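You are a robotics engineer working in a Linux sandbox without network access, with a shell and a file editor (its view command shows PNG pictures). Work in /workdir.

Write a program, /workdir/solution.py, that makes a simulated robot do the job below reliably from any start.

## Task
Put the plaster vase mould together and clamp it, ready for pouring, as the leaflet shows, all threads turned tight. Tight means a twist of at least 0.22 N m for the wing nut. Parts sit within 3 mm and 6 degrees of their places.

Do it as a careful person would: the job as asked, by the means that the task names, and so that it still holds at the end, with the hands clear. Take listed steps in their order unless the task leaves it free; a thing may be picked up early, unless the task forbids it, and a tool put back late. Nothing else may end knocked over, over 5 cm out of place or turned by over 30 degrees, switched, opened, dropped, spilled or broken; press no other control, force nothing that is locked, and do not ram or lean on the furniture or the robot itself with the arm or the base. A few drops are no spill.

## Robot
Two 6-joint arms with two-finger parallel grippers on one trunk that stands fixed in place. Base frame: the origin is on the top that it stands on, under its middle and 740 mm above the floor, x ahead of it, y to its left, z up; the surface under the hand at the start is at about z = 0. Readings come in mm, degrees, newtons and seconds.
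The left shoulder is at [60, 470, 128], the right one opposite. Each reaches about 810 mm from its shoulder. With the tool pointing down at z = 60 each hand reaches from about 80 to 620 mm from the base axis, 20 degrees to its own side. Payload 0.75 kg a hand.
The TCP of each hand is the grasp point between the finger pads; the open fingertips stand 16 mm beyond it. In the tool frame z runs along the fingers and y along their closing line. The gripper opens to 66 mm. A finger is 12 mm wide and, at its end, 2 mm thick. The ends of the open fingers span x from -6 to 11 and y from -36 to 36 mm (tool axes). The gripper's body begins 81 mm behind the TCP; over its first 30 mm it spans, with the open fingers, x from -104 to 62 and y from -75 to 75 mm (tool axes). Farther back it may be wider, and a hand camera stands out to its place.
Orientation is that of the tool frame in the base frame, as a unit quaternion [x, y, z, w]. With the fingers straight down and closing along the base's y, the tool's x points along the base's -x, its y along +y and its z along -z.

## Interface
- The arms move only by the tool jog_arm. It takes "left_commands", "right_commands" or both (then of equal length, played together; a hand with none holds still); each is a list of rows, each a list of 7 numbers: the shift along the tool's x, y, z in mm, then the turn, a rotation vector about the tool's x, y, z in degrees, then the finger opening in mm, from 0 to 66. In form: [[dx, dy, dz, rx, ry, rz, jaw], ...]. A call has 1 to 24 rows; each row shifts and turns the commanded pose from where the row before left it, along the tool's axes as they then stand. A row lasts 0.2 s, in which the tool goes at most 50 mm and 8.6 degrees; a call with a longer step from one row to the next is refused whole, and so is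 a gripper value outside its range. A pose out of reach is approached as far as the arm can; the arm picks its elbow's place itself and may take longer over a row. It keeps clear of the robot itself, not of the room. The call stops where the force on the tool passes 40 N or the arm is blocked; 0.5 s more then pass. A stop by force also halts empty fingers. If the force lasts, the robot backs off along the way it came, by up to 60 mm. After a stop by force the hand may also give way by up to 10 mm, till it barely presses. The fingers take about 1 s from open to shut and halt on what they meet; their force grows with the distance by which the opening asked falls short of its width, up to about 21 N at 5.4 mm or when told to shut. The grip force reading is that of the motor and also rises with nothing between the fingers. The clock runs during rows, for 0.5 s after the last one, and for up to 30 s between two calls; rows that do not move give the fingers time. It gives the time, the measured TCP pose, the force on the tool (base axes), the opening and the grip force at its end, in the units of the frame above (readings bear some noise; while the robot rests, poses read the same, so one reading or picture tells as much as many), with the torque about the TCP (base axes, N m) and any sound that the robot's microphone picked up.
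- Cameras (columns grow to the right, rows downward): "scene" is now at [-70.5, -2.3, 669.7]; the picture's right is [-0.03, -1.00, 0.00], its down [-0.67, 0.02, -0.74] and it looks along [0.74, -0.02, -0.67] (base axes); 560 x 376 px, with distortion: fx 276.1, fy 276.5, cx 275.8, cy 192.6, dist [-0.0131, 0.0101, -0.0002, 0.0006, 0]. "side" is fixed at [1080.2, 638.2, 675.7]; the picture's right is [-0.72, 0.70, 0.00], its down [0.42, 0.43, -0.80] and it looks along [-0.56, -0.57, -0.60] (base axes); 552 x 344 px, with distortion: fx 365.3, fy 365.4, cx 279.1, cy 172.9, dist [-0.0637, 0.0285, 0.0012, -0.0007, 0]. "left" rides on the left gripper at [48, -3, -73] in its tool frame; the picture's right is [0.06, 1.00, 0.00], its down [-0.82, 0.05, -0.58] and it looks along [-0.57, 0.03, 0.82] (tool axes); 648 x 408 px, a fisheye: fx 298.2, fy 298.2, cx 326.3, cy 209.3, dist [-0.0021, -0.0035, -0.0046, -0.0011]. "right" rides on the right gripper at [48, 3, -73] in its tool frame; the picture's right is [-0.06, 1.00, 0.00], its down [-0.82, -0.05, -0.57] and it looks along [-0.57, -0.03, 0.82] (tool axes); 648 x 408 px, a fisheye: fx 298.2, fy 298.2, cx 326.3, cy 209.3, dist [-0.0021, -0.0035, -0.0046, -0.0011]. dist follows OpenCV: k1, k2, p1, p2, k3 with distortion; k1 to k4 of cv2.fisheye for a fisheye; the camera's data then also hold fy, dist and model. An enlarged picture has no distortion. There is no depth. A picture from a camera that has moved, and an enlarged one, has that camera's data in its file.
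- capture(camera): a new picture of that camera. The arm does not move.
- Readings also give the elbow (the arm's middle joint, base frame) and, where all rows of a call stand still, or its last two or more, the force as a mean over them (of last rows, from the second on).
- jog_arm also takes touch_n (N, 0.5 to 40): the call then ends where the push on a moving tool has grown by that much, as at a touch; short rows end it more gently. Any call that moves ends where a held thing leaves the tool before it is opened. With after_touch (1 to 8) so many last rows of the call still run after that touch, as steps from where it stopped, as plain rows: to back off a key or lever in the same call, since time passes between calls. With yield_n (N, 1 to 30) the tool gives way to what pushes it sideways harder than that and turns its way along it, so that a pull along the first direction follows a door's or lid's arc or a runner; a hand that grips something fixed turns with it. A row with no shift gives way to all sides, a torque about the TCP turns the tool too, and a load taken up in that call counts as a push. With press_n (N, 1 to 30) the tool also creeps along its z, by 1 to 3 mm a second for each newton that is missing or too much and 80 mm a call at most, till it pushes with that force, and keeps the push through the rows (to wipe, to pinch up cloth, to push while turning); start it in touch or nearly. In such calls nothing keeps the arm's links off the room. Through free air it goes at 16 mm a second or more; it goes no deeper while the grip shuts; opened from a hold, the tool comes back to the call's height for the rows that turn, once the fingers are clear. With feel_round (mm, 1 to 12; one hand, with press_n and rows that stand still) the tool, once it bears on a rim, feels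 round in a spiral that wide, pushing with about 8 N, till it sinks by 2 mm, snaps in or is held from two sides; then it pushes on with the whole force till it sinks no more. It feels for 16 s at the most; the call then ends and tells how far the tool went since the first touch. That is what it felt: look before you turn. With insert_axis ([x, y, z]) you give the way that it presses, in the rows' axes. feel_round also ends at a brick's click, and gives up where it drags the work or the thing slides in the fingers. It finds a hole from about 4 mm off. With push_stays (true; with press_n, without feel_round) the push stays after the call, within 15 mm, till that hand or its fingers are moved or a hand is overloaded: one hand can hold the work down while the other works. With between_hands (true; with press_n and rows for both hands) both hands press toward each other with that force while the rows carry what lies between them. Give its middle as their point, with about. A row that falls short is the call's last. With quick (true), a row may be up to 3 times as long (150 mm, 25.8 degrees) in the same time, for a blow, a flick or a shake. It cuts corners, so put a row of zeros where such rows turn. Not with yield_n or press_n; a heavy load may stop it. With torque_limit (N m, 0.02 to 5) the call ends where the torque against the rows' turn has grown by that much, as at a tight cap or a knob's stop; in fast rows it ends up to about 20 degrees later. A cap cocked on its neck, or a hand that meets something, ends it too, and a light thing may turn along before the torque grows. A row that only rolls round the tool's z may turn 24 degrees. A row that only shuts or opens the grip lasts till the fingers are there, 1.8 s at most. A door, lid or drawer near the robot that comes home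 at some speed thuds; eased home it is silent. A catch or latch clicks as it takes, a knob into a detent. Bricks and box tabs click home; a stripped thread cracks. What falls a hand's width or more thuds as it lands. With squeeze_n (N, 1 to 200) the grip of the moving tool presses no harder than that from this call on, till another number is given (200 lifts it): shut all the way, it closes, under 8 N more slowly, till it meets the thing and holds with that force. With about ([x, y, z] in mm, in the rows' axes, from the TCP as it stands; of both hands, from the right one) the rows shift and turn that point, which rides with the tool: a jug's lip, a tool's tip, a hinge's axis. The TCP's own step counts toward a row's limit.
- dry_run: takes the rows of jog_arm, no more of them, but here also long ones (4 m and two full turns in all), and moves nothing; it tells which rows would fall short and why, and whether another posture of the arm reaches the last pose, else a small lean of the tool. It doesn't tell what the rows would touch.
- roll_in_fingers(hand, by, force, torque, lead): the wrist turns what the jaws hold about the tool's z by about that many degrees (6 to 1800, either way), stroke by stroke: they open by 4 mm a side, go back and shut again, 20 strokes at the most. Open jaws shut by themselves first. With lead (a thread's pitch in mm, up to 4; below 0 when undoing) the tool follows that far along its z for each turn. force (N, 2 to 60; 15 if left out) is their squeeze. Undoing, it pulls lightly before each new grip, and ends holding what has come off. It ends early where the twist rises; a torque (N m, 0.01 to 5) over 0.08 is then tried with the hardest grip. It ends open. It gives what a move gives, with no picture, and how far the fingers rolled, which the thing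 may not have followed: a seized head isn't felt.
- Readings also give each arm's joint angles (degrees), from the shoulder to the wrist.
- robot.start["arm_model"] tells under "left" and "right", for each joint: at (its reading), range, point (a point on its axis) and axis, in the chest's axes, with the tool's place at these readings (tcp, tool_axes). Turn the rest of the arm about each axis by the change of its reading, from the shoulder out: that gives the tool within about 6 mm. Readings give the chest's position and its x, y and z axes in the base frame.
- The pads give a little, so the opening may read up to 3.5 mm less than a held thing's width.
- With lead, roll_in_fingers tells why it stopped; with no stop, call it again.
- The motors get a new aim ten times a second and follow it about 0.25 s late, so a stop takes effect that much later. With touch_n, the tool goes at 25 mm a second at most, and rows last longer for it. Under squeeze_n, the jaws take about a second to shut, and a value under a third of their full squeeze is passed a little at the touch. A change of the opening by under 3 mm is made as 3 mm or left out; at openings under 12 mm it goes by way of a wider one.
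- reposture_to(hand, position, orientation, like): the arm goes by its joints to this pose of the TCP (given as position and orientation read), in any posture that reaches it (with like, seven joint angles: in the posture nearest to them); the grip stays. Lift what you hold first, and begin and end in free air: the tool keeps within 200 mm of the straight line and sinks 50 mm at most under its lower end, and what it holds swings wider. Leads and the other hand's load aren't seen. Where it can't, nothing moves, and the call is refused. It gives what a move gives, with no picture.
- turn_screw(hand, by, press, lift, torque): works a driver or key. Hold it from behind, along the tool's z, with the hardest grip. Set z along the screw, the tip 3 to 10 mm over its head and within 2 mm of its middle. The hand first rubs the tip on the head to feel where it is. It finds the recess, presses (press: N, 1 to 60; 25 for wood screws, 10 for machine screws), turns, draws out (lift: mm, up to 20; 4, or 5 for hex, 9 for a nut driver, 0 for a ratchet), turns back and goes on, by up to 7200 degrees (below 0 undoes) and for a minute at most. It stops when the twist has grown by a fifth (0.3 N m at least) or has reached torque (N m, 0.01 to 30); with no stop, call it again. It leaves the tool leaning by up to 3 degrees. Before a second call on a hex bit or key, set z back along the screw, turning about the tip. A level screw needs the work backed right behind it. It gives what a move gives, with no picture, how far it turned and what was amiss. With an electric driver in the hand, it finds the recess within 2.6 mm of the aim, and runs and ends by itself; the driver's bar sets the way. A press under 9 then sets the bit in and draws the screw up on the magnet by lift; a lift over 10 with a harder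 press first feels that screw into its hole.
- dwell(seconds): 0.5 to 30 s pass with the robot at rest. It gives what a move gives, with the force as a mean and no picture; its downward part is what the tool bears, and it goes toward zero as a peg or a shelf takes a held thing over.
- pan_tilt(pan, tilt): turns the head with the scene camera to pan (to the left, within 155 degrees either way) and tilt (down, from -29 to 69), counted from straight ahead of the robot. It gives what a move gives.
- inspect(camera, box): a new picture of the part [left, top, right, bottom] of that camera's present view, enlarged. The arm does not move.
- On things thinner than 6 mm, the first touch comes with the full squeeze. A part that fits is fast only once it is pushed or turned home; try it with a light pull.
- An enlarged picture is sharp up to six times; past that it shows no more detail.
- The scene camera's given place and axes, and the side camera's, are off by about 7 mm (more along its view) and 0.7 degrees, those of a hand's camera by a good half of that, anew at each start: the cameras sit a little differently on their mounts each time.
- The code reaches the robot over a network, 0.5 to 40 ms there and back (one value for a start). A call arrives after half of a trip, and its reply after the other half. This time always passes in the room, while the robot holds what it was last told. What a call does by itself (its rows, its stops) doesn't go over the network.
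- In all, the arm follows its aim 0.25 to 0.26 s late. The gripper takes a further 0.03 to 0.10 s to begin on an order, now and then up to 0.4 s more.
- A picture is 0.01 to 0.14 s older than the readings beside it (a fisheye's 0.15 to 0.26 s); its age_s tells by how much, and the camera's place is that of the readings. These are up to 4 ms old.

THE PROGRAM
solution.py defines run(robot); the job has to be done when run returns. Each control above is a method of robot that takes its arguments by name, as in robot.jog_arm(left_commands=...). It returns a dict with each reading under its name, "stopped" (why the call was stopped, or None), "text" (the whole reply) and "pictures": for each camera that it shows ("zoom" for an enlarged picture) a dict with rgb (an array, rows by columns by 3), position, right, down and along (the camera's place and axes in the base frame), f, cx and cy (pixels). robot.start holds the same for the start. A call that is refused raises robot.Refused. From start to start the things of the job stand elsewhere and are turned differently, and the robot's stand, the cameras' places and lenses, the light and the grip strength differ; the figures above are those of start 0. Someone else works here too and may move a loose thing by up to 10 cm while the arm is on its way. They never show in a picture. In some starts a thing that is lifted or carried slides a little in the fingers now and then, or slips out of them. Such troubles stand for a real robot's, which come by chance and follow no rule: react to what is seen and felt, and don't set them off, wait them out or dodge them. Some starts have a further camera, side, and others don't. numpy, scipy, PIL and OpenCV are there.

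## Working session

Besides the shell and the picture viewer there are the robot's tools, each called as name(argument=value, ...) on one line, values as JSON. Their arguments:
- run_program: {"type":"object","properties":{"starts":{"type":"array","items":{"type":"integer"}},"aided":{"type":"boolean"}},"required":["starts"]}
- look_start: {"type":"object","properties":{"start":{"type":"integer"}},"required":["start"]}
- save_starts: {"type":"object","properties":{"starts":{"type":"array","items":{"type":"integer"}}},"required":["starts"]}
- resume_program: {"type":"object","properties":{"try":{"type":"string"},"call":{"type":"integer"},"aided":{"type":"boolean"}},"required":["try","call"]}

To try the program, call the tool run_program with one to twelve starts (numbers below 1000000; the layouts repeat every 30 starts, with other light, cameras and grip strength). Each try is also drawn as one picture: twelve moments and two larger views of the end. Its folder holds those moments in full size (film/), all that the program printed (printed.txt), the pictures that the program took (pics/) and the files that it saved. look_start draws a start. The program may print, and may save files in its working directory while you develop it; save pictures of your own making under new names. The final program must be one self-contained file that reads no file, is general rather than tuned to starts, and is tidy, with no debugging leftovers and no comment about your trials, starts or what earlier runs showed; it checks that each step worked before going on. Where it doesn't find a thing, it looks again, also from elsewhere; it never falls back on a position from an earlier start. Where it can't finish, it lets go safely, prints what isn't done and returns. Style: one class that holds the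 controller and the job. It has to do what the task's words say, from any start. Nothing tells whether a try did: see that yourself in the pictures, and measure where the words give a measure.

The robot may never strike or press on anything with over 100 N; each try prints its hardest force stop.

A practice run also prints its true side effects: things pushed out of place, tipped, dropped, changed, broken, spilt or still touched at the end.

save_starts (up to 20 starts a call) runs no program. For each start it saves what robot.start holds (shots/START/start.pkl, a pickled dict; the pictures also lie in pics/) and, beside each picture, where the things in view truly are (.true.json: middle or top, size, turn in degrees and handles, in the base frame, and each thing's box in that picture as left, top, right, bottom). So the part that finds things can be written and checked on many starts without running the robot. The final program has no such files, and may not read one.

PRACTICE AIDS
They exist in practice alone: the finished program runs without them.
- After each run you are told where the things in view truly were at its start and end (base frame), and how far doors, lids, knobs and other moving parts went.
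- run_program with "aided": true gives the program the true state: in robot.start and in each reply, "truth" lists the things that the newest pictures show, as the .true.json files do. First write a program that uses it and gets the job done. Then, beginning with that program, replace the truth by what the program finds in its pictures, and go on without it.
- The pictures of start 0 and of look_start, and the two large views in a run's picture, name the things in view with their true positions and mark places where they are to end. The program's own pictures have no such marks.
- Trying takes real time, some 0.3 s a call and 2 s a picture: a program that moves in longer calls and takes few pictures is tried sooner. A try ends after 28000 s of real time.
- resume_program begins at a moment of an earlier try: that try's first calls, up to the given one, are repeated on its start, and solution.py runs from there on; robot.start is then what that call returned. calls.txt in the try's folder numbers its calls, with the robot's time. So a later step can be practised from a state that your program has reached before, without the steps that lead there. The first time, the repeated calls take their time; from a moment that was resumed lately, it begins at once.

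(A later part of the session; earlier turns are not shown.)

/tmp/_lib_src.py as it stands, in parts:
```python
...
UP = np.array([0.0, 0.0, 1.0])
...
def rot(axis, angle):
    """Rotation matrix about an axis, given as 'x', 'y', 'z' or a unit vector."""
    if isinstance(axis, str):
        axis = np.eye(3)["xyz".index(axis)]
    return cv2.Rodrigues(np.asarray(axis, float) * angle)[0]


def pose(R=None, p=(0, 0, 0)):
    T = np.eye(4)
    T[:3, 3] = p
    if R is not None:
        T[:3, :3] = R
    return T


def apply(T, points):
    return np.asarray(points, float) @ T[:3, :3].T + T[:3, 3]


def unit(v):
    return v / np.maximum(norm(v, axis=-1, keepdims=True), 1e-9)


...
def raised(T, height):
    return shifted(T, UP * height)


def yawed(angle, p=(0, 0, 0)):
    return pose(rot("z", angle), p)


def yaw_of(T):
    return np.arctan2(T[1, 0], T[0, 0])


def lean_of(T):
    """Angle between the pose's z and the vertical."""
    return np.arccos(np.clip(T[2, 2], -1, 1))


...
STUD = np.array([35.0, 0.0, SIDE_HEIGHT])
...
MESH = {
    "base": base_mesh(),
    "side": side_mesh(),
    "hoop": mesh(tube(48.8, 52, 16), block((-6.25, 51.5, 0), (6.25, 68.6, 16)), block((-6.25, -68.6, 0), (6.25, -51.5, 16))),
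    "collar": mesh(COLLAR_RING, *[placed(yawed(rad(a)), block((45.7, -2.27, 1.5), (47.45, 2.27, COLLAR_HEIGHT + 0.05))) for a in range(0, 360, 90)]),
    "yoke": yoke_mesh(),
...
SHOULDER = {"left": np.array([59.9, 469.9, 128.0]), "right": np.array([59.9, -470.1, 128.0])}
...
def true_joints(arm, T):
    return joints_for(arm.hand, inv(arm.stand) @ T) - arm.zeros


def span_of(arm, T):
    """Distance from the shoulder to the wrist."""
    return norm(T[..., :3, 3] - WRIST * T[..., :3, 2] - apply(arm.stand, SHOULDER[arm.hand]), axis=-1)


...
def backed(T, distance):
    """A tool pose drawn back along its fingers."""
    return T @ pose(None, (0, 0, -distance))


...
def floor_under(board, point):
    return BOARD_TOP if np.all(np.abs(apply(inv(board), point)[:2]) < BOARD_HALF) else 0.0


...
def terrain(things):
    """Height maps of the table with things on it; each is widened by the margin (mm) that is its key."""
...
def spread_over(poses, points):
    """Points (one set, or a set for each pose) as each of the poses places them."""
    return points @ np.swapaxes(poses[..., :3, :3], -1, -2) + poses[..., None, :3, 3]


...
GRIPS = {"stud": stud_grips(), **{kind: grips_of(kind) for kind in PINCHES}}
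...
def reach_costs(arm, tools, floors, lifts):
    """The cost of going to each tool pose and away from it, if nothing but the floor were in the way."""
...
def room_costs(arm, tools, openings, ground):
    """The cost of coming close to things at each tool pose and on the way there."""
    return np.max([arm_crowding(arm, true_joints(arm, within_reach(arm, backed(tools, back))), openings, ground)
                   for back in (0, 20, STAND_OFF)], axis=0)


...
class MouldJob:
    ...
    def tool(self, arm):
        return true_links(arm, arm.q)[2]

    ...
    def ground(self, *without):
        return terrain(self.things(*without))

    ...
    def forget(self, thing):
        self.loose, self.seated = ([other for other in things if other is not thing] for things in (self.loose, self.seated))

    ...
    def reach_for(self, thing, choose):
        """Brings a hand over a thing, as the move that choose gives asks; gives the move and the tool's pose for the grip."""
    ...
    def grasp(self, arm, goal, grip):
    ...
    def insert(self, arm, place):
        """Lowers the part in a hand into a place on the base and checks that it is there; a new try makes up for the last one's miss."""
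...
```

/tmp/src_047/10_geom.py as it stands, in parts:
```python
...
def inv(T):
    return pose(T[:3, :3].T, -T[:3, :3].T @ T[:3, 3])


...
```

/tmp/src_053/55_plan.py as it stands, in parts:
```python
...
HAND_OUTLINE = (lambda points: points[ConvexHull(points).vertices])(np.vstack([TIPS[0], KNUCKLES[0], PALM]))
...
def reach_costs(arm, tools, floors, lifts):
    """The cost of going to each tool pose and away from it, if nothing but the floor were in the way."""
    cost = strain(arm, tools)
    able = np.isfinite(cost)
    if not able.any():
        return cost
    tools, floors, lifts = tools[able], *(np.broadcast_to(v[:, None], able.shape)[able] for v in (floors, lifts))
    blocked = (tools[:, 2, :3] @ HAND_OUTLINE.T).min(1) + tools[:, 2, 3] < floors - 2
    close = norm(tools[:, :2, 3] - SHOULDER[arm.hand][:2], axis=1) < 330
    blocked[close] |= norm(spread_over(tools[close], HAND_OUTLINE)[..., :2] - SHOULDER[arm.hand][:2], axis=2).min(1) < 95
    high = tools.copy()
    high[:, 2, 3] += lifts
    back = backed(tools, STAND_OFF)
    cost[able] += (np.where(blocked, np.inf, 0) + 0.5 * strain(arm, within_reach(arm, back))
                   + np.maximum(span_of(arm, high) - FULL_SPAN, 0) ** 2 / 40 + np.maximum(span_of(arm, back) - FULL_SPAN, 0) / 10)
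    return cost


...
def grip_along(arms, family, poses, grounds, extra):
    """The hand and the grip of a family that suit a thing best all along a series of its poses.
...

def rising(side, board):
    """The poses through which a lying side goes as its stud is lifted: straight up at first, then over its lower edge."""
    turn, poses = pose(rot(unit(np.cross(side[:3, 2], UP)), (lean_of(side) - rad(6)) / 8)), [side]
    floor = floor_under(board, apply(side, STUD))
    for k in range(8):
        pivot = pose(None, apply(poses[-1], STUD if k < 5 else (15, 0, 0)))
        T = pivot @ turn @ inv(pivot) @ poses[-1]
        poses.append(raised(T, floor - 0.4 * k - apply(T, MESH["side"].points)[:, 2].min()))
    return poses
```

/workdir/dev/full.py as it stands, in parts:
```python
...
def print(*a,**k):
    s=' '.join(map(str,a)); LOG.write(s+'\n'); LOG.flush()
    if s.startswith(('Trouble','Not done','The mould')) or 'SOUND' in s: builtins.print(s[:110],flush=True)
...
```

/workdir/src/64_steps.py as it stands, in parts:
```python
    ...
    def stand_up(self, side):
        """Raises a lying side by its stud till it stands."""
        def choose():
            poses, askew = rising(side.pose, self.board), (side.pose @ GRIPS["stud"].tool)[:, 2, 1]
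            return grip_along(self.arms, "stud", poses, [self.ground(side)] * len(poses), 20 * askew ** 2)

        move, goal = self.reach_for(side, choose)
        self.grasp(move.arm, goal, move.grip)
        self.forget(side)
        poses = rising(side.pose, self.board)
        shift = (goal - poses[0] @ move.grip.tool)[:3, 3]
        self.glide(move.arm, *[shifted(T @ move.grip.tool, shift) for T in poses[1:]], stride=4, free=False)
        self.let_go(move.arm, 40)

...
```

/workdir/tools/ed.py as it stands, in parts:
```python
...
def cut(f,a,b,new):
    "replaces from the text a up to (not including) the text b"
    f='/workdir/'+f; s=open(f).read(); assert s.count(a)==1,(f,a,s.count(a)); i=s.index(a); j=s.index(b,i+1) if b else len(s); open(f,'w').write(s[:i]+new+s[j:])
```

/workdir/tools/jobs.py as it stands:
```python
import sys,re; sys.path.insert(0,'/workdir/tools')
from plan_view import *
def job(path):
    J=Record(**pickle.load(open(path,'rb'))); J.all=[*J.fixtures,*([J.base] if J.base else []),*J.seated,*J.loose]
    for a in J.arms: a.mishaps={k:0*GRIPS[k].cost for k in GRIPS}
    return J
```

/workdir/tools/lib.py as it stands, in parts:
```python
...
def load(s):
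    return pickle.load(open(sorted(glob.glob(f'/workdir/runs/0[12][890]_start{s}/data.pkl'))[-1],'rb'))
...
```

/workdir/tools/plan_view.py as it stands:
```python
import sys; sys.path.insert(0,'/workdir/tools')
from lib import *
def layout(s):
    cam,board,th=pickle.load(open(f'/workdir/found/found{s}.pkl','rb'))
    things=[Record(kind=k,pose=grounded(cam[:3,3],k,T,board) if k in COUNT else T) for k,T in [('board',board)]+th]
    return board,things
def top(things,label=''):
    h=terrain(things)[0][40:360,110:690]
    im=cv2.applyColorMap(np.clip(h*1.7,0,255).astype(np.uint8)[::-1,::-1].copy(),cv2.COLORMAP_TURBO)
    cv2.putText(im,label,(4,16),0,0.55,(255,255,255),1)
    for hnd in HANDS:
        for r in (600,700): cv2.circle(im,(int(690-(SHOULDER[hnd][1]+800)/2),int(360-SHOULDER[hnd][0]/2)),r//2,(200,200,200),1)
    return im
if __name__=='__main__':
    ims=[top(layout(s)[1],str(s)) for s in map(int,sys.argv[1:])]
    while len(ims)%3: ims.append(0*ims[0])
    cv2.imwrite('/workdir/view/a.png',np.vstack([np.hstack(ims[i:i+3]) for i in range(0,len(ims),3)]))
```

```bash
cd /workdir; python3 - <<'E'
import sys; sys.path.insert(0,'tools'); from ed import *
sub('src/55_plan.py','''    close = norm(tools[:, :2, 3] - SHOULDER[arm.hand][:2], axis=1) < 330
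    blocked[close] |= norm(spread_over(tools[close], HAND_OUTLINE)[..., :2] - SHOULDER[arm.hand][:2], axis=2).min(1) < 95
''','''    close, cramped = norm(tools[:, :2, 3] - SHOULDER[arm.hand][:2], axis=1) < 330, np.zeros(len(tools))
    cramped[close] = 100 - norm(spread_over(tools[close], HAND_OUTLINE)[..., :2] - SHOULDER[arm.hand][:2], axis=2).min(1)
''')
sub('src/55_plan.py','''np.where(blocked, np.inf, 0) + 0.5''','''np.where(blocked | (cramped > 28), np.inf, np.maximum(cramped, 0)) + 0.5''')
E
cat > /tmp/t2.py <<'E'
import sys; sys.path.insert(0,'/workdir/tools')
from jobs import *
for run in ('063_start159','047_start39','057_start110','062_start113','062_start140'):
    J=job(f'/workdir/runs/{run}/cp_1.pkl')
    side=[t for t in J.loose if t.kind=='side' and lean_of(t.pose)>1][0]
    J.all=[t for t in J.all if t.kind!='side']
    print(run, apply(side.pose,STUD), np.degrees(np.arctan2(side.pose[1,2],side.pose[0,2])), J.board[:2,3], J.fixtures[2].pose[:2,3], np.degrees(yaw_of(J.board)))
    for dx in (-30,-15,0,15):
        row=[]
        for dy in (-20,0,20):
            for a in (-10,0,10):
                M=pose(None,(dx,dy,0)); c=pose(None,apply(side.pose,MESH['side'].middle))
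                th=[Record(kind=t.kind,pose=M@t.pose) for t in J.all]; T=M@c@yawed(rad(a))@inv(c)@side.pose
                g=terrain(th); poses=rising(T,M@J.board); askew=(T@GRIPS['stud'].tool)[:,2,1]
                m=grip_along(J.arms,'stud',poses,[g]*len(poses),20*askew**2)
                row.append('  - ' if m is None else '%4.1f'%m.cost)
        print(dx,*row)
E
python3 /tmp/t2.py
```

```text
063_start159 [ 194.27 -339.     19.53] 177.29904544202017 [460.17 -50.03] [173.94 -28.78] -0.37428718980139636
-30   -    -    -    -    -    -    -   5.2  6.4
-15   -    -    -    -   7.3   -    -   3.5  5.0
0   -    -    -    -   4.6   -    -   2.7  5.0
15   -  10.0   -    -   3.3   -   3.9  2.8   - 
047_start39 [ 204.77 -328.94   19.63] 177.85685705262185 [467.83 -37.15] [184.49 -22.93] 0.2205128607372967
-30   -    -    -    -   6.4   -    -   3.1  3.6
-15   -    -    -    -   4.4   -    -   3.1  3.4
0   -   6.3   -    -   3.6   -    -   3.2  3.6
15   -   5.7   -    -   3.7   -   3.8  3.2   - 
057_start110 [ 210.16 -314.52   19.34] 167.44088742344292 [461.26 -34.23] [177.72  15.5 ] 0.13564021826052572
-30  3.1  6.2  8.1  2.8  2.5  4.0  2.7  2.3  2.6
-15  2.9  3.7  5.3  2.8  2.5  3.1  2.7  2.3  2.7
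0  2.9  2.8  3.9  2.8  2.5  3.2  2.7  2.3  2.7
15  2.9  2.8   -   2.8  2.5  8.7  2.7  2.4  4.5
062_start113 [ 209.16 -235.37   19.6 ] 173.30414987986347 [452.11  61.56] [153.64  73.27] 1.4323801933550524
-30  3.7  2.9  2.9  3.7  2.8  3.9  3.7  2.8  3.7
-15  3.7  3.0  4.5  3.7  2.9  4.0  3.7  2.9  3.8
0  3.7  3.0  4.7  3.7  3.0  4.1  3.7  3.0  3.9
15  3.7  3.8  4.9  3.7  3.7  4.2  3.7  3.7  3.9
062_start140 [ 214.14 -318.61   19.34] 167.61333072028495 [464.59 -37.92] [181.63 -13.44] 0.25668838040136416
-30   -  10.5   -   7.7  6.6  4.2  3.8  4.7  2.7
-15   -   7.9  5.4  4.4  6.5  3.2  3.8  3.9  2.7
0  6.2  6.9  4.0  3.8  4.8  3.3  3.8  3.8  2.8
15  3.9  6.9   -   3.8  4.1  9.6  3.8  3.8  4.6
```

```bash
cd /workdir; cat > /tmp/t3.py <<'E'
import sys; sys.path.insert(0,'/workdir/tools')
from jobs import *
J=job(f'/workdir/runs/063_start159/cp_1.pkl')
side=[t for t in J.loose if t.kind=='side' and lean_of(t.pose)>1][0]
J.all=[t for t in J.all if t.kind!='side']; arm=J.arms[1]
for dx,dy,a in ((0,0,0),(0,0,-10),(0,0,10),(0,-20,0),(-15,-20,0),(-30,0,0),(15,-20,10),(0,20,-10)):
    M=pose(None,(dx,dy,0)); c=pose(None,apply(side.pose,MESH['side'].middle))
    th=[Record(kind=t.kind,pose=M@t.pose) for t in J.all]; T=M@c@yawed(rad(a))@inv(c)@side.pose
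    g=terrain(th); poses=rising(T,M@J.board)
    grips=GRIPS['stud']; tools=np.array(poses)[:,None]@grips.tool[:1]; z=np.zeros(len(poses))
    print(dx,dy,a); print(' ',reach_costs(arm,tools,z,z).T, np.array([room_costs(arm,t,grips.opening[:1],g) for t in tools]).T)
    print('  span',span_of(arm,tools[:,0]).round(), np.degrees(true_joints(arm,tools[0,0])).round(), np.degrees(true_joints(arm,tools[-1,0])).round(), np.degrees(true_joints(arm,backed(tools[0,0],55))).round())
E
python3 /tmp/t3.py
```

```text
0 0 0
  [[8.64 0.01 0.06 0.32 0.78 1.63 3.39 5.44 7.5 ]] [[0. 0. 0. 0. 0. 0. 0. 0. 0.]]
  span [182. 210. 237. 264. 287. 308. 337. 364. 388.] [  62.  -24.  157.  -19.   42. -101.] [  19.   26.  112.   20.  110. -163.] [  66.  -34.  151.  -15.   59. -103.]
0 0 -10
  [[4.44 0.01 0.06 0.32 0.78 1.46 2.42 4.11 6.14]] [[inf 1.5 0.5 0.  0.  0.  0.  0.  0. ]]
  span [195. 216. 239. 261. 282. 300. 326. 351. 374.] [ 63. -20. 154. -19.  44. -89.] [  14.   25.  115.   25.  107. -160.] [ 68. -30. 148. -16.  60. -91.]
0 0 10
  [[24.35 23.2  17.    4.57  1.49  3.35  5.62   inf   inf]] [[0. 0. 0. 0. 0. 0. 0. 0. 0.]]
  span [171. 204. 236. 266. 292. 314. 345. 374. 399.] [  58.  -27.  159.  -17.   41. -116.] [  24.   28.  109.   15.  112. -166.] [  63.  -38.  153.  -14.   58. -117.]
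0 -20 0
  [[19.46 14.03 13.31  6.56  0.86  2.35  4.57  6.85   inf]] [[0. 0. 0. 0. 0. 0. 0. 0. 0.]]
  span [168. 198. 227. 254. 279. 300. 330. 357. 383.] [  58.  -28.  160.  -18.   43. -106.] [  16.   26.  113.   17.  110. -165.] [  62.  -39.  153.  -15.   61. -107.]
-15 -20 0
  [[  inf 15.02 15.07 12.26  1.85  2.1   4.37  6.8    inf]] [[0. 0. 0. 0. 0. 0. 0. 0. 0.]]
  span [162. 189. 217. 243. 267. 287. 316. 343. 368.] [  63.  -30.  161.  -18.   45. -101.] [  17.   24.  117.   18.  108. -165.] [  68.  -41.  154.  -15.   63. -101.]
-30 0 0
  [[  inf 16.62  1.69  0.32  0.78  1.47  3.08  5.33  7.72]] [[0. 0. 0. 0. 0. 0. 0. 0. 0.]]
  span [172. 195. 220. 243. 264. 283. 310. 336. 360.] [ 72. -27. 159. -19.  46. -91.] [  20.   23.  119.   21.  106. -163.] [ 77. -37. 152. -16.  63. -92.]
15 -20 10
  [[  inf   inf   inf 12.21  3.43  5.6    inf   inf   inf]] [[0. 0. 0. 0. 0. 0. 0. 0. 0.]]
  span [165. 202. 236. 267. 295. 319. 350. 380. 406.] [  48.  -29.  160.  -15.   39. -127.] [  20.   29.  108.   12.  114. -168.] [  52.  -41.  154.  -12.   57. -128.]
0 20 -10
  [[0.16 0.01 0.06 0.32 0.78 1.46 2.34 3.6  5.41]] [[inf 1.5 0.5 0.  0.  0.  0.  0.  0. ]]
  span [211. 230. 251. 271. 291. 308. 333. 357. 379.] [ 66. -17. 151. -20.  44. -86.] [  17.   25.  114.   28.  107. -158.] [ 70. -26. 145. -16.  59. -88.]
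```

```bash
cd /workdir; python3 - <<'E'
import pickle,glob
p=sorted(glob.glob('shots/*/start.pkl'))[0]; s=pickle.load(open(p,'rb'))
m=s['arm_model']['right']
for j in (m['joints'] if isinstance(m,dict) and 'joints' in m else m): print(j)
E
cat tools/tp.sh | head -30
```

```text
at
range
point
axis
slides
tcp
tool_axes
export OMP_NUM_THREADS=1 OPENBLAS_NUM_THREADS=1; cd /workdir
S=${*:-$(seq 0 29)}; A=$(echo $S | tr ' ' '\n' | awk 'NR%2'); B=$(echo $S | tr ' ' '\n' | awk 'NR%2==0')
python3 dev/test_plan.py $A > /tmp/o1 2>&1 & sleep 1; python3 dev/test_plan.py $B > /tmp/o2 2>&1; wait; cat /tmp/o1 /tmp/o2 | sort -n -s | cut -c1-330
```

```bash
cd /workdir; python3 - <<'E'
import pickle,glob
p=sorted(glob.glob('shots/*/start.pkl'))[0]; s=pickle.load(open(p,'rb'))
m=s['arm_model']['right']
print(m['range'])
E
cat src/20_mesh.py src/40_vision.py src/45_find.py src/57_calibration.py
```

```text
[[-175.0, 175.0], [-104.0, 70.0], [0.0, 0.0], [2.0, 178.0], [-175.0, 175.0], [-105.0, 126.0], [-175.0, 175.0]]

# ---------------------------------------------------------------- meshes

def loft(rings, caps=True):
    """Triangles that join equally long, anticlockwise rings of points, from the bottom up."""
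    rings = np.asarray(rings, float)
    count, n = rings.shape[:2]
    faces = []
    for k in range(count - 1):
        for i in range(n):
            a, b = k * n + i, k * n + (i + 1) % n
            faces += [(a, b, b + n), (a, b + n, a + n)]
    for i in range(n // 2 - 1 if caps else 0):
        j, top = n - 1 - i, (count - 1) * n
        faces += [(i, j, i + 1), (i + 1, j, j - 1), (top + i, top + i + 1, top + j), (top + i + 1, top + j - 1, top + j)]
    return rings.reshape(-1, 3), np.array(faces)


def arc(radius, z, angles):
    return np.c_[radius * np.cos(angles), radius * np.sin(angles), np.full(len(angles), z)]


def lathe(profile, n=32, at=(0, 0, 0), caps=True):
    """Body of revolution from (radius, z) pairs."""
    angles = np.arange(n) * 2 * np.pi / n
    return loft([arc(r, z, angles) + at for r, z in profile], caps)


def prism(outline, bottom, top):
    return loft([[(x, y, z) for x, y in outline] for z in (bottom, top)])


def block(low, high):
    return prism([(low[0], low[1]), (high[0], low[1]), (high[0], high[1]), (low[0], high[1])], low[2], high[2])


def placed(T, piece):
    return apply(T, piece[0]), piece[1]


def mesh(*pieces, plain=()):
    """Joins pieces to a mesh that knows its edges. Pieces in plain hide things but give no edges to fit."""
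    every = [*pieces, *plain]
    starts = np.cumsum([0] + [len(points) for points, _ in every])
    points = np.vstack([points for points, _ in every])
    faces = np.vstack([faces + start for (_, faces), start in zip(every, starts)])
    corners = points[faces]
    normals = unit(np.cross(corners[:, 1] - corners[:, 0], corners[:, 2] - corners[:, 0]))
    beside = {}
    for k, face in enumerate(faces.tolist()):
        for a, b in zip(face, face[1:] + face[:1]):
            if a < starts[len(pieces)]:
                beside.setdefault((min(a, b), max(a, b)), []).append(k)
    edges = np.array(list(beside), int).reshape(-1, 2)
    pairs = np.array([(k[0], k[-1]) for k in beside.values()], int).reshape(-1, 2)
    bend = np.sum(normals[pairs[:, 0]] * normals[pairs[:, 1]], axis=1)
    sharp = (bend < np.cos(rad(35))) | (pairs[:, 0] == pairs[:, 1])
    middle = (points.min(0) + points.max(0)) / 2
    return Record(points=points, faces=faces, normals=normals, edges=edges, pairs=pairs, sharp=sharp,
                  middle=middle, radius=norm(points - middle, axis=1).max())


# ---------------------------------------------------------------- pictures

def view_of(picture):
    """An enlarged picture with its camera, whose pose takes camera axes to the base frame."""
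    u, _, v = np.linalg.svd(np.c_[picture["right"], picture["down"], picture["along"]])
    rgb = cv2.GaussianBlur(np.asarray(picture["rgb"], np.float32), (0, 0), 0.8)
    size = np.array(rgb.shape[1::-1])
    return Record(pose=pose(u @ v, picture["position"]), rgb=rgb, size=size, frame=np.array([(0, 0), size - 1]),
                  f=np.array([picture["f"], picture.get("fy", picture["f"])]), centre=np.array([picture["cx"], picture["cy"]]),
                  blockers=[], edges={})


def stitched(tiles):
    """One picture from enlarged pictures that were taken from the same place."""
    f = tiles[0]["f"]
    corners = np.array([(np.array([[0, 0], tile["rgb"].shape[1::-1]]) - 0.5 - (tile["cx"], tile["cy"])) * f / tile["f"]
                        for tile in tiles])
    centre = -0.5 - corners[:, 0].min(0)
    size = tuple((corners[:, 1].max(0) + centre).astype(int).tolist())
    total, weight = 0, 1e-6
    for tile in tiles:
        k = f / tile["f"]
        warp = np.array([[k, 0, centre[0] - k * tile["cx"]], [0, k, centre[1] - k * tile["cy"]]])
        ramp = np.minimum.outer(*[np.minimum(np.arange(n) + 0.1, np.arange(n)[::-1] + 0.1) for n in tile["rgb"].shape[:2]])
        ramp = cv2.warpAffine(ramp.astype(np.float32), warp, size)[..., None]
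        total = total + ramp * cv2.warpAffine(tile["rgb"], warp, size, flags=cv2.INTER_CUBIC, borderMode=cv2.BORDER_REPLICATE)
        weight = weight + ramp
    return {**tiles[0], "rgb": total / weight, "cx": centre[0], "cy": centre[1]}


def project(view, points):
    """Pixels of points in the base frame."""
    p = (points - view.pose[:3, 3]) @ view.pose[:3, :3]
    return p[..., :2] / np.maximum(p[..., 2:], 1.0) * view.f + view.centre


def on_plane(view, pixels, z):
    """Where the rays through pixels meet the height z."""
    flat = (np.asarray(pixels, float) - view.centre) / view.f
    rays = np.concatenate([flat, np.ones_like(flat[..., :1])], axis=-1) @ view.pose[:3, :3].T
    return view.pose[:3, 3] + rays * (z - view.pose[2, 3]) / np.minimum(rays[..., 2:], -1e-3)


def in_view(view, pixels, margin=2):
    low, high = np.maximum(view.frame[0], 0), np.minimum(view.frame[1], view.size - 1)
    return np.all((pixels >= low + margin) & (pixels <= high - margin), axis=-1)


def sample(image, pixels):
    """Bilinear values of an image at a two-dimensional array of pixels."""
    return cv2.remap(image, pixels.astype(np.float32), None, cv2.INTER_LINEAR, borderMode=cv2.BORDER_REPLICATE)


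def hidden(eye, points, bodies, slack=1.0):
    """Which points are hidden from the eye by bodies, a list of (mesh, pose)."""
    rays = points - eye
    reach = norm(rays, axis=1)
    rays = (rays / reach[:, None]).astype(np.float32)
    result = np.zeros(len(points), bool)
    for body, T in bodies:
        middle = apply(T, body.middle) - eye
        near = np.flatnonzero(~result & (norm(np.cross(rays, middle), axis=1) < body.radius))
        if not len(near):
            continue
        corners = (apply(T, body.points) - eye)[body.faces]
        normals = body.normals @ T[:3, :3].T
        height = np.sum(normals * corners[:, 0], axis=1)
        front = height < 0
        corners, normals, height = corners[front], normals[front], height[front]
        inside = np.ones((len(near), len(corners)), bool)
        for i in range(3):
            inside &= rays[near] @ np.cross(corners[:, i], corners[:, i - 2]).T.astype(np.float32) <= 0
        ray, face = np.nonzero(inside)
        depth = height[face] / np.minimum(np.sum(rays[near[ray]] * normals[face], axis=1), -1e-9)
        result[near[ray[depth < reach[near[ray]] - slack]]] = True
    return result


def edge_points(view, body, T, others=(), count=260):
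    """Evenly spread points on the edges that show: (points, their edges' directions, whether on the outline)."""
    eye = view.pose[:3, 3]
    facing = np.sum(body.normals * (apply(inv(T), eye) - body.points[body.faces[:, 0]]), axis=1) > 0
    a, b = facing[body.pairs].T
    chosen = np.flatnonzero((a != b) | (body.sharp & a))
    ends = body.points[body.edges[chosen]]
    pixels = np.clip(project(view, apply(T, ends)), -0.3 * view.size, 1.3 * view.size)
    run = np.r_[0, np.cumsum(norm(pixels[:, 1] - pixels[:, 0], axis=1) + 1e-6)]
    spots = np.arange(0.5, count) * run[-1] / count
    k = np.searchsorted(run, spots) - 1
    part = ((spots - run[k]) / (run[k + 1] - run[k]))[:, None]
    points = ends[k, 0] * (1 - part) + ends[k, 1] * part
    along = unit(ends[k, 1] - ends[k, 0])
    world = apply(T, points)
    keep = in_view(view, project(view, world), 4) & (apply(inv(view.pose), world)[:, 2] > 10)
    keep[keep] = ~hidden(eye, world[keep], [(body, T), *others, *view.blockers], 2.5)
    return Record(points=points[keep], along=along[keep], outline=(a != b)[chosen][k][keep],
                  edge=chosen[k][keep], part=part[keep], share=keep.mean())


def edge_frames(view, T, found):
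    """Pixels of edge points and the unit normals of their edges in the picture."""
    pixels = project(view, apply(T, found.points))
    tangents = unit(project(view, apply(T, found.points + 0.2 * found.along)) - pixels)
    return pixels, np.c_[-tangents[:, 1], tangents[:, 0]]


def nearest_steps(view, pixels, normals, span):
    """For each pixel: the distance along its normal to the likeliest step in colour, and a weight for it."""
    steps = np.arange(-span - 2, span + 3)
    line = pixels[:, None] + steps[None, :, None] * normals[:, None]
    side = np.c_[normals[:, 1], -normals[:, 0]][:, None]
    profile = sum(sample(view.rgb, line + k * side) for k in (-2, -1, 0, 1, 2)) / 5
    slope = norm(profile[:, 2:] - profile[:, :-2], axis=2)
    left, mid, right = slope[:, :-2], slope[:, 1:-1], slope[:, 2:]
    strength = np.where((mid >= left) & (mid > right), mid / (profile[:, 2:-2].mean(2) + 20), 0)
    merit = strength / (strength + 0.15) * np.exp(-(steps[2:-2] / span) ** 2)
    best = (np.arange(len(pixels)), merit.argmax(1))
    fine = 0.5 * (left - right)[best] / np.minimum((left - 2 * mid + right)[best], -1e-6)
    return steps[2:-2][best[1]] + np.clip(fine, -0.5, 0.5), np.clip((strength[best] - 0.02) / 0.1, 0, 1)


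def pixel_motion(view, T, points, normals):
    """How far each edge point moves along its normal for each component of a nudge of T."""
    world = apply(T, points)
    here = project(view, world)
    pull = np.stack([np.sum((project(view, world + 0.1 * e) - here) * normals, axis=1) / 0.1 for e in np.eye(3)], 1)
    return np.c_[pull, np.cross(world - T[:3, 3], pull)]


def fit(views, body, T, spread, others=(), spans=(12, 8, 5, 3, 2), prior=None, count=260):
    """Moves the pose T until the body's edges lie on those in the views.

    spread is how far (mm, radians) the six parts of a nudge may be expected to take the pose from prior.
    Gives the pose, the share of visible edge that was matched, and the share of edge that is visible.
    """
    prior = T if prior is None else prior
    stiffness = np.diag(1 / np.asarray(spread, float) ** 2)
    result = Record(pose=T, score=0.0, share=0.0, certainty=stiffness)
    for span in spans:
        rows, gaps, weights, shares = [], [], [], []
        for view in views:
            found = edge_points(view, body, T, others, count)
            if len(found.points) > 8:
                pixels, normals = edge_frames(view, T, found)
                gap, weight = nearest_steps(view, pixels, normals, span)
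                rows.append(pixel_motion(view, T, found.points, normals))
                gaps.append(gap)
                weights.append(weight)
                shares.append(found.share)
        if not rows:
            return Record(pose=T, score=0.0, share=0.0, certainty=stiffness)
        J, gap, weight = np.vstack(rows), np.concatenate(gaps), np.concatenate(weights)
        step, away = np.zeros(6), offset(T, prior)
        for scale in np.geomspace(span, max(span / 4, 0.7), 6):
            w = weight / (1 + ((gap - J @ step) / scale) ** 2) ** 2 / (3 * max(scale, 1.0) ** 2) * 260 / count
            certainty = J.T @ (J * w[:, None]) + stiffness
            step = np.linalg.solve(certainty, J.T @ (w * gap) - stiffness @ away)
        T = nudged(T, step)
        score = np.mean(np.sqrt(weight) * np.exp(-((gap - J @ step) / 1.5) ** 2))
        result = Record(pose=T, score=score, share=max(shares), certainty=certainty)
    return result


def edge_maps(view, blur):
    """For eight directions of the normal: how near each pixel lies to an edge that runs that way."""
    if blur not in view.edges:
        gx, gy = (cv2.Sobel(np.log(np.maximum(view.rgb, 0) + 20), cv2.CV_32F, *d, scale=0.25) for d in ((1, 0), (0, 1)))
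        xx, yy, xy = (gx * gx).sum(2), (gy * gy).sum(2), (gx * gy).sum(2)
        strength = np.clip((np.sqrt(xx + yy) - 0.04) / 0.15, 0, 1)
        angle = 0.5 * np.arctan2(2 * xy, xx - yy)
        disc = cv2.getStructuringElement(cv2.MORPH_ELLIPSE, (blur | 1, blur | 1))
        maps = []
        for k in range(8):
            spread = cv2.GaussianBlur(cv2.dilate(strength * np.cos(angle - k * np.pi / 8) ** 8, disc), (0, 0), blur / 2)
            maps.append(spread - 0.6 * cv2.blur(spread, (8 * blur, 8 * blur)))
        view.edges[blur] = np.array(maps)
    return view.edges[blur]


def slide(view, body, guesses, reach, others=(), keep=4, blur=5):
    """Slides each guessed pose level over the view by up to reach (mm); the best placings, best first."""
    maps, results = edge_maps(view, blur), []
    for T in guesses:
        found = edge_points(view, body, T, others, 140)
        if len(found.points) < 20:
            continue
        pixels, normals = edge_frames(view, T, found)
        bins = np.round(np.arctan2(normals[:, 1], normals[:, 0]) * 8 / np.pi).astype(int) % 8
        world = apply(T, found.points)
        motion = np.stack([project(view, world + e) - pixels for e in np.eye(3)[:2]], 1)
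        pitch = max(0.7 * blur / norm(motion, axis=2).mean(), reach / 22)
        grid = np.mgrid[-reach:reach + 1e-3:pitch, -reach:reach + 1e-3:pitch].reshape(2, -1).T
        grid = grid[norm(grid, axis=1) <= reach * 1.05]
        spots = np.clip(pixels[:, None] + grid @ motion, 0, view.size - 1).round().astype(int)
        score = maps[bins[:, None], spots[..., 1], spots[..., 0]].mean(0)
        results.append((score.max(), shifted(T, [*grid[score.argmax()], 0])))
    results.sort(key=lambda r: -r[0])
    return [T for _, T in results[:keep]]



def silhouette(view, body, T):
    """Mask of the pixels that a body covers."""
    mask = np.zeros(view.rgb.shape[:2], np.uint8)
    points = apply(T, body.points)
    ahead = (apply(inv(view.pose), points)[:, 2] > 5)[body.faces].all(1)
    for corners in (np.clip(project(view, points), -2e4, 2e4) * 8).astype(np.int32)[body.faces[ahead]]:
        cv2.fillConvexPoly(mask, corners, 1, shift=3)
    return mask


# ---------------------------------------------------------------- finding things

TABLE = np.array([[120.0, -580.0], [650.0, 580.0]])
SEEN, NEAR_SEEN = 0.55, 0.4


def scale_at(view, point):
    """Pixels to the millimetre at a point."""
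    return view.f[0] / max(apply(inv(view.pose), point)[2], 10)


def around(view, point, radius, scale):
    """The part of a view that lies round a point, resampled to a scale."""
    k = min(scale / scale_at(view, point), 2.0)
    half = int(1.25 * radius * scale_at(view, point) * k) + 12
    shift = half - project(view, point) * k
    rgb = cv2.GaussianBlur(view.rgb, (0, 0), 0.5 / k) if k < 0.7 else view.rgb
    rgb = cv2.warpAffine(rgb, np.c_[np.eye(2) * k, shift], (2 * half, 2 * half), borderMode=cv2.BORDER_REPLICATE)
    return Record(pose=view.pose, rgb=rgb, size=np.array([2 * half] * 2), f=view.f * k, centre=view.centre * k + shift,
                  frame=view.frame * k + shift, blockers=view.blockers, edges={})


def by_its_marks(view, T, others):
    """A collar's pose, turned so that its four dark marks lie where the view shows them."""
    angles = rad(np.arange(-45, 315, 1.5))
    points = apply(T, [arc(radius, z, angles) for radius, z in ((47.4, 4), (47.4, 9), (47.4, 14), (46.5, COLLAR_HEIGHT))])
    pixels, wall = project(view, points), mesh(COLLAR_RING)
    shown = in_view(view, pixels) & ~hidden(view.pose[:3, 3], points.reshape(-1, 3), [(wall, T), *others, *view.blockers]).reshape(4, -1)
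    bright = np.log(np.maximum(sample(view.rgb, pixels).mean(2), 0) + 10)
    dip = np.maximum(np.minimum(np.roll(bright, 4, 1), np.roll(bright, -4, 1)) - bright, 0) * shown
    dip = sum(np.roll(dip.reshape(-1, 60).sum(0), k) for k in (-1, 0, 1))
    return T @ yawed(angles[dip.argmax()])


def locate(view, kind, guesses, reach, others=(), tilt=0.1, keep=4):
    """The best fit of a thing within reach (mm) of one of the guessed poses."""
    body = MESH[kind]
    middles = np.array([apply(T, body.middle) for T in guesses])
    small = around(view, middles.mean(0), body.radius + reach + np.ptp(middles, axis=0).max() / 2, 2 / (body.radius / 25) ** 0.5)
    spread = (8, 8, 5, tilt, tilt, 0.2)
    fits = [fit([small], body, T, spread, others, (9, 6, 4, 3), count=160) for T in slide(small, body, guesses, reach, others, keep)]
    if not fits:
        return Record(pose=guesses[0], score=0.0, share=0.0)
    best = max(fits, key=lambda found: found.score)
    if kind == "collar":
        best.pose = by_its_marks(view, best.pose, others)
    first = int(np.clip(3 * view.f[0] / small.f[0], 3, 12))
    return fit([view], body, best.pose, spread, others, (first, (first + 3) // 2, 3))


def tinted(view, kind):
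    """Mask of the pixels that have a kind's colour."""
    r, g, b = np.moveaxis(np.log((view.rgb + 3) / (view.grey + 3)), 2, 0)
    return np.all([(low < v) & (v < high) for v, (low, high) in zip((r - g, g - b, g), TINT[kind])], axis=0).astype(np.uint8)


def patch(view, low, high):
    """Mask of a box on the table."""
    return silhouette(view, mesh(block(low, high)), np.eye(4))


def floor_under(board, point):
    return BOARD_TOP if np.all(np.abs(apply(inv(board), point)[:2]) < BOARD_HALF) else 0.0


def resting(kind, R, point, floor):
    """The pose of a thing that is turned by R, has its middle over a point and lies on a floor."""
    T = pose(R, point - R @ MESH[kind].middle)
    return raised(T, floor - apply(T, MESH[kind].points)[:, 2].min())


def ways_to_lie(view, kind, pixel, board):
    """Poses in which a thing would show its colour at a pixel: a list for each way that it can lie."""
    ways = []
    for k, R in enumerate(RESTS[kind]):
        height = np.ptp(MESH[kind].points @ R[2]) * {"base": 0.05, "side": 0.8}.get(kind, 0.5)
        floor = floor_under(board, on_plane(view, pixel, BOARD_TOP + height)) + (12 if kind == "yoke" and not k else 0)
        point = on_plane(view, pixel, floor + height)
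        period = PERIOD[kind] if abs(R[2, 2]) > 0.9 else 360
        step = {"base": 8, "yoke": 8, "hoop": 12, "collar": 90}.get(kind, 20)
        ways.append([resting(kind, rot("z", rad(a)) @ R, point, floor) for a in range(0, max(period, 1), step)])
    return ways


def search(view, kind, count, board, others):
    """Up to count things of a kind that the view shows besides the other bodies."""
    body, found = MESH[kind], []
    colour = tinted(view, kind)
    left = cv2.morphologyEx(colour, cv2.MORPH_OPEN, np.ones((3, 3))) & patch(view, (*TABLE[0], 0), (*TABLE[1], 90 if kind == "side" else 30))
    for other in [*others, *view.blockers]:
        left &= 1 - cv2.dilate(silhouette(view, *other), np.ones((5, 5)))
    for _ in range(count + 5):
        gap = int(body.radius * 0.2 * scale_at(view, on_plane(view, view.size / 2, 0))) | 1
        _, labels = cv2.connectedComponents(cv2.dilate(left, np.ones((gap, gap))))
        labels *= left
        if len(found) == count or not labels.any():
            break
        blob = (labels == np.bincount(labels.ravel())[1:].argmax() + 1).astype(np.uint8)
        pixels = np.argwhere(blob)[:, ::-1]
        scale = scale_at(view, on_plane(view, pixels.mean(0), 30))
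        if len(pixels) < 0.06 * (body.radius * scale) ** 2:
            break
        middle = pixels.mean(0)
        if kind == "side":
            middle = np.argwhere((depth := cv2.blur(blob.astype(np.float32), (int(30 * scale),) * 2)) == depth.max())[0, ::-1]
        bodies = [*others, *[(body, T) for T in found]]
        best = Record(score=0.0)
        for guesses in ways_to_lie(view, kind, middle, board):
            tried = locate(view, kind, guesses, min(0.8 * body.radius, 45), bodies, 0.25 if kind == "nut" else 0.05)
            mask = silhouette(view, body, tried.pose)
            near = np.sum(blob & mask) / min(len(pixels), 0.25 * mask.sum() + 1)
            tried.score *= min(1.0, near + 0.3) * min(1.0, tried.share / 0.3)
            if tried.score > best.score:
                best = tried
            if best.score > 0.78:
                break
        if best.score > SEEN:
            found.append(best.pose)
            left &= 1 - cv2.dilate(silhouette(view, body, best.pose), np.ones((7, 7)))
        else:
            left &= 1 - blob
    return found


def wide_fit(view, kind, guesses, spread):
    """Fits a big, flat thing: first so that it covers most of its colour, then to that colour's outline."""
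    body = MESH[kind]
    mask = cv2.morphologyEx(tinted(view, kind), cv2.MORPH_CLOSE, np.ones((7, 7))).astype(np.float32)
    plain = Record(**{**vars(view), "rgb": cv2.GaussianBlur(np.dstack([60 + 120 * mask] * 3), (0, 0), 1.5)})
    worth = lambda T: np.sum(mask[::2, ::2][silhouette(view, body, T)[::2, ::2] > 0] - 0.5)
    T = max(guesses, key=worth)
    for size in np.repeat([2, 1, 0.4], 4):
        T = max([T] + [nudged(T, sign * size * step) for step in np.diag(spread)[[0, 1, 5]] for sign in (1, -1)], key=worth)
    best = fit([plain], body, T, spread, spans=(20, 12, 8, 5), count=500)
    back = unit(T[:3, 3] - view.pose[:3, 3]) * spread[2]
    for _ in range(2):
        starts = [shifted(best.pose, k * back + (0, y, 0)) for k in (-1, 0, 1) for y in (-30, -15, -6, 0, 6, 15, 30)]
        best = max((fit([view], body, start, spread, spans=(6, 4, 3), count=400) for start in starts), key=lambda found: found.score)
    return best


def grounded(eye, kind, T, board):
    """A pose moved along the line of sight till the thing lies on its floor, and levelled if it nearly stands."""
    middle = apply(T, MESH[kind].middle)
    if lean_of(T) < rad(1.2 if kind == "base" else 7) and kind != "funnel":
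        T = shifted(yawed(yaw_of(T)), middle - rot("z", yaw_of(T)) @ MESH[kind].middle)
    sight = unit(middle - eye)
    points = apply(T, MESH[kind].points)
    under = np.array([floor_under(board, point) for point in points])
    gap = min((np.min(points[:, 2] - under) - rest for rest in {"yoke": (0, 12), "base": (2.9,)}.get(kind, (0,))), key=abs)
    return shifted(T, -sight * gap / sight[2]) if abs(gap) < (6 if kind in ("nut", "funnel") else 10) else T


def track(view, body, T, spread, others, count=300):
    """Fits a body that lies within a few millimetres of a pose."""
    scale = scale_at(view, apply(T, body.middle))
    spans = [max(int(reach * scale), 3) for reach in (5, 3.5, 2.5, 1.5, 1, 0.6)]
    found = fit([view], body, T, spread, others, spans, count=count)
    if body is MESH["collar"]:
        turned = fit([view], body, by_its_marks(view, found.pose, others), spread, others, spans[3:], count=count)
        return max(found, turned, key=lambda found: found.score)
    return found


def misfit(kind, T, seat):
    """How far a part is from its seat; under 1 it sits."""
    middle = MESH[kind].middle
    shift, turn = apply(T, middle) - apply(seat, middle), rotvec(T[:3, :3] @ seat[:3, :3].T)
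    return max(norm(shift[:2]) / 2.5, abs(shift[2]) / 2, norm(turn[:2]) / rad(3.5), abs(turn[2]) / rad(4.5) * (PERIOD[kind] > 0))


# ---------------------------------------------------------------- calibration

# How far off these may be: the joints' zeros, the arm's stand, and the turn of the hand's camera about the fingertips.
ERROR_SPREAD = np.r_[rad([2, 2, 2, 2.5, 2.5, 2.5]), 12, 10, 6, rad([0.5, 0.5, 1.5, 0.5, 0.5, 0.5])]
SIGHT_NOISE = np.diag(np.r_[0.8, 0.8, 0.8, rad([0.3, 0.3, 0.2])] ** 2)


def with_errors(arm, errors):
    """The calibration of an arm that has these errors."""
    tips, level = pose(None, (3, 0, 12)), pose(None, SHOULDER[arm.hand])
    return Record(hand=arm.hand, zeros=errors[:6], stand=nudged(level, errors[6:12]) @ inv(level),
                  mount=nudged(tips, np.r_[0, 0, 0, errors[12:]]) @ inv(tips) @ arm.plain_mount)


def camera_at(arm, q):
    return true_links(arm, q)[2] @ arm.mount


def sight_error(arm, errors, q, seen, base):
    """How far from its place the base appears when the camera sees it so, and how that changes with the errors."""
    miss = lambda e: offset(camera_at(with_errors(arm, e), q) @ seen, base)
    here = miss(errors)
    return here, np.array([(miss(errors + 0.01 * e) - here) * 100 for e in np.diag(ERROR_SPREAD)]).T / ERROR_SPREAD


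def solve_errors(arm, sightings, base):
    """The errors that explain the sightings of the base best, and their covariance."""
    errors = np.zeros(len(ERROR_SPREAD))
    for _ in range(4):
        certainty = np.diag(ERROR_SPREAD ** -2)
        pull = certainty @ errors
        for q, seen, noise in sightings:
            miss, J = sight_error(arm, errors, q, seen, base)
            weighted = np.linalg.solve(noise, J).T
            certainty, pull = certainty + weighted @ J, pull + weighted @ miss
        errors = errors - np.linalg.solve(certainty, pull)
    return errors, inv(certainty)


def viewpoints(arm, point, distances, ground, random):
    """Easy postures, well above everything, from which the hand's camera looks at a point."""
    rolls, leans = turns(2, random.uniform(-np.pi, np.pi, 3000)), Rotation.from_rotvec(random.normal(0, (0.45, 0.45, 0), (3000, 3)))
    tools = pose(DOWNWARD) @ rolls
    tools[:, :3, :3] = leans.as_matrix() @ tools[:, :3, :3]
    aims = apply(arm.mount, np.outer(random.uniform(*distances, 3000), (0, -0.15, 1)))
    tools[:, :3, 3] = point - np.einsum("nij,nj->ni", tools[:, :3, :3], aims)
    tools = tools[strain(arm, tools) < 2.5]
    q = true_joints(arm, tools)
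    clear = crowding(ground, spread_over(tools, np.vstack([TIPS[0], PALM])), (36, 45, 1)) + arm_crowding(arm, q, 60, ground) == 0
    return q[clear][:40]
```

```bash
cd /workdir; python3 - <<'E'
import sys; sys.path.insert(0,'tools'); from ed import *
cut('src/55_plan.py','def rising(side, board):','    return poses','''def rising(side, board, twist):
    """The poses through which a lying side goes as its stud is lifted and twisted: straight up at first, then over its lower edge."""
    step, poses = (lean_of(side) - rad(6)) / 8, [side]
    floor = floor_under(board, apply(side, STUD))
    for k in range(8):
        pivot = pose(None, apply(poses[-1], STUD if k < 5 else (15, 0, 0)))
        T = pivot @ yawed(twist / 8) @ pose(rot(unit(np.cross(poses[-1][:3, 2], UP)), step)) @ inv(pivot) @ poses[-1]
        poses.append(raised(T, floor - 0.4 * k - apply(T, MESH["side"].points)[:, 2].min()))
''')
E
tail -16 src/55_plan.py; cat tools/ed.py
```

```text
def grip_for_pull(arms, base, rod, shift, ground):
    """The grip on one of the base's rods that suits a pull best."""
    tools = GRIPS["base"].tool
    extra = np.where(tools[:, 0, 3] * rod > 0, 3 - 3 * ((base @ tools)[:, :3, 1] @ unit(shift)) ** 2, np.inf)
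    return grip_along(arms, "base", [shifted(base, shift * part) for part in (0, 0.5, 1)], [ground], extra)


def rising(side, board, twist):
    """The poses through which a lying side goes as its stud is lifted and twisted: straight up at first, then over its lower edge."""
    step, poses = (lean_of(side) - rad(6)) / 8, [side]
    floor = floor_under(board, apply(side, STUD))
    for k in range(8):
        pivot = pose(None, apply(poses[-1], STUD if k < 5 else (15, 0, 0)))
        T = pivot @ yawed(twist / 8) @ pose(rot(unit(np.cross(poses[-1][:3, 2], UP)), step)) @ inv(pivot) @ poses[-1]
        poses.append(raised(T, floor - 0.4 * k - apply(T, MESH["side"].points)[:, 2].min()))
    return poses
def sub(f,a,b):
    f='/workdir/'+f; s=open(f).read(); assert s.count(a)==1,(f,a,s.count(a)); open(f,'w').write(s.replace(a,b))
def cut(f,a,b,new):
    "replaces from the text a up to (not including) the text b"
    f='/workdir/'+f; s=open(f).read(); assert s.count(a)==1,(f,a,s.count(a)); i=s.index(a); j=s.index(b,i+1) if b else len(s); open(f,'w').write(s[:i]+new+s[j:])
```

```bash
cd /workdir; python3 - <<'E'
import sys; sys.path.insert(0,'tools'); from ed import *
s=open('src/55_plan.py').read().rstrip('\n')+'''


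def grip_for_rise(arms, side, board, ground):
    """The grip on a lying side's stud, with the twist, that stands it up best."""
    askew, options = (side @ GRIPS["stud"].tool)[:, 2, 1], []
    for twist in rad([0, -20, 20, -40, 40]):
        poses = rising(side, board, twist)
        if move := grip_along(arms, "stud", poses, [ground] * len(poses), 20 * askew ** 2 + 12 * abs(twist)):
            move.twist = twist
            options.append(move)
    return min(options, key=lambda option: option.cost, default=None)
'''
open('src/55_plan.py','w').write(s)
cut('src/64_steps.py','''        def choose():
            poses, askew''','''        self.grasp(move.arm, goal, move.grip)
        self.forget(side)''','''        move, goal = self.reach_for(side, lambda: grip_for_rise(self.arms, side.pose, self.board, self.ground(side)))
''')
sub('src/64_steps.py','poses = rising(side.pose, self.board)','poses = rising(side.pose, self.board, move.twist)')
E
sed -i 's/poses=rising(T,M@J.board); askew=(T@GRIPS\[.stud.\].tool)\[:,2,1\]/pass/; s/m=grip_along(J.arms,.stud.,poses,\[g\]\*len(poses),20\*askew\*\*2)/m=grip_for_rise(J.arms,T,M@J.board,g)/; s/%4.1f.%m.cost/%4.1f\/%-3d'"'"'%(m.cost,round(np.degrees(m.twist)))/; s/  - /   -    /' /tmp/t2.py; python3 /tmp/t2.py; grep -n "rising\|stand_up" dev/*.py | head
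```

```text
063_start159 [ 194.27 -339.     19.53] 177.29904544202017 [460.17 -50.03] [173.94 -28.78] -0.37428718980139636
-30    -        -        -        -        -        -        -      5.2/0    6.4/0  
-15    -        -        -        -      7.3/0      -        -      3.5/0    5.0/0  
0    -     12.0/-20    -        -      4.6/0   15.4/-20    -      2.7/0    5.0/0  
15    -     10.0/0      -        -      3.3/0   14.7/-20  3.9/0    2.8/0    7.7/-20
047_start39 [ 204.77 -328.94   19.63] 177.85685705262185 [467.83 -37.15] [184.49 -22.93] 0.2205128607372967
-30    -        -        -        -      6.4/0      -        -      3.1/0    3.6/0  
-15    -        -        -        -      4.4/0   11.0/-20    -      3.1/0    3.4/0  
0    -      6.3/0      -        -      3.6/0   11.1/-20    -      3.2/0    3.6/0  
15    -      5.7/0      -        -      3.7/0   10.8/-20  3.8/0    3.2/0    6.6/-20
057_start110 [ 210.16 -314.52   19.34] 167.44088742344292 [461.26 -34.23] [177.72  15.5 ] 0.13564021826052572
-30  3.1/0    6.2/0    8.1/0    2.8/0    2.5/0    4.0/0    2.7/0    2.3/0    2.6/0  
-15  2.9/0    3.7/0    5.3/0    2.8/0    2.5/0    3.1/0    2.7/0    2.3/0    2.7/0  
0  2.9/0    2.8/0    3.9/0    2.8/0    2.5/0    3.2/0    2.7/0    2.3/0    2.7/0  
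15  2.9/0    2.8/0    6.7/-20  2.8/0    2.5/0    6.5/-20  2.7/0    2.4/0    4.5/0  
062_start113 [ 209.16 -235.37   19.6 ] 173.30414987986347 [452.11  61.56] [153.64  73.27] 1.4323801933550524
-30  3.7/0    2.9/0    2.9/0    3.7/0    2.8/0    3.9/0    3.7/0    2.8/0    3.7/0  
-15  3.7/0    3.0/0    4.5/0    3.7/0    2.9/0    4.0/0    3.7/0    2.9/0    3.8/0  
0  3.7/0    3.0/0    4.7/0    3.7/0    3.0/0    4.1/0    3.7/0    3.0/0    3.9/0  
15  3.7/0    3.8/0    4.9/0    3.7/0    3.7/0    4.2/0    3.7/0    3.7/0    3.9/0  
062_start140 [ 214.14 -318.61   19.34] 167.61333072028495 [464.59 -37.92] [181.63 -13.44] 0.25668838040136416
-30    -     10.5/0   11.4/-20  7.7/0    6.6/0    4.2/0    3.8/0    4.7/0    2.7/0  
-15    -      7.9/0    5.4/0    4.4/0    6.5/0    3.2/0    3.8/0    3.9/0    2.7/0  
0  6.2/0    6.9/0    4.0/0    3.8/0    4.8/0    3.3/0    3.8/0    3.8/0    2.8/0  
15  3.9/0    6.9/0    6.7/-20  3.8/0    4.1/0    6.5/-20  3.8/0    3.8/0    4.6/0  
dev/full.py:1:for _n in ('stand_up','draw_base','fit_part','tighten','look_around','look_in_mould','calibrate','set_down'): traced(_n)
dev/t15.py:22:        try: job.stand_up(lying[0])
dev/t16.py:5:        poses, askew = rising(side.pose, job.board), (side.pose @ GRIPS["stud"].tool)[:, 2, 1]
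dev/t16.py:15:    poses=rising(side.pose,job.board); shift=(goal-poses[0]@grip.tool)[:3,3]
```

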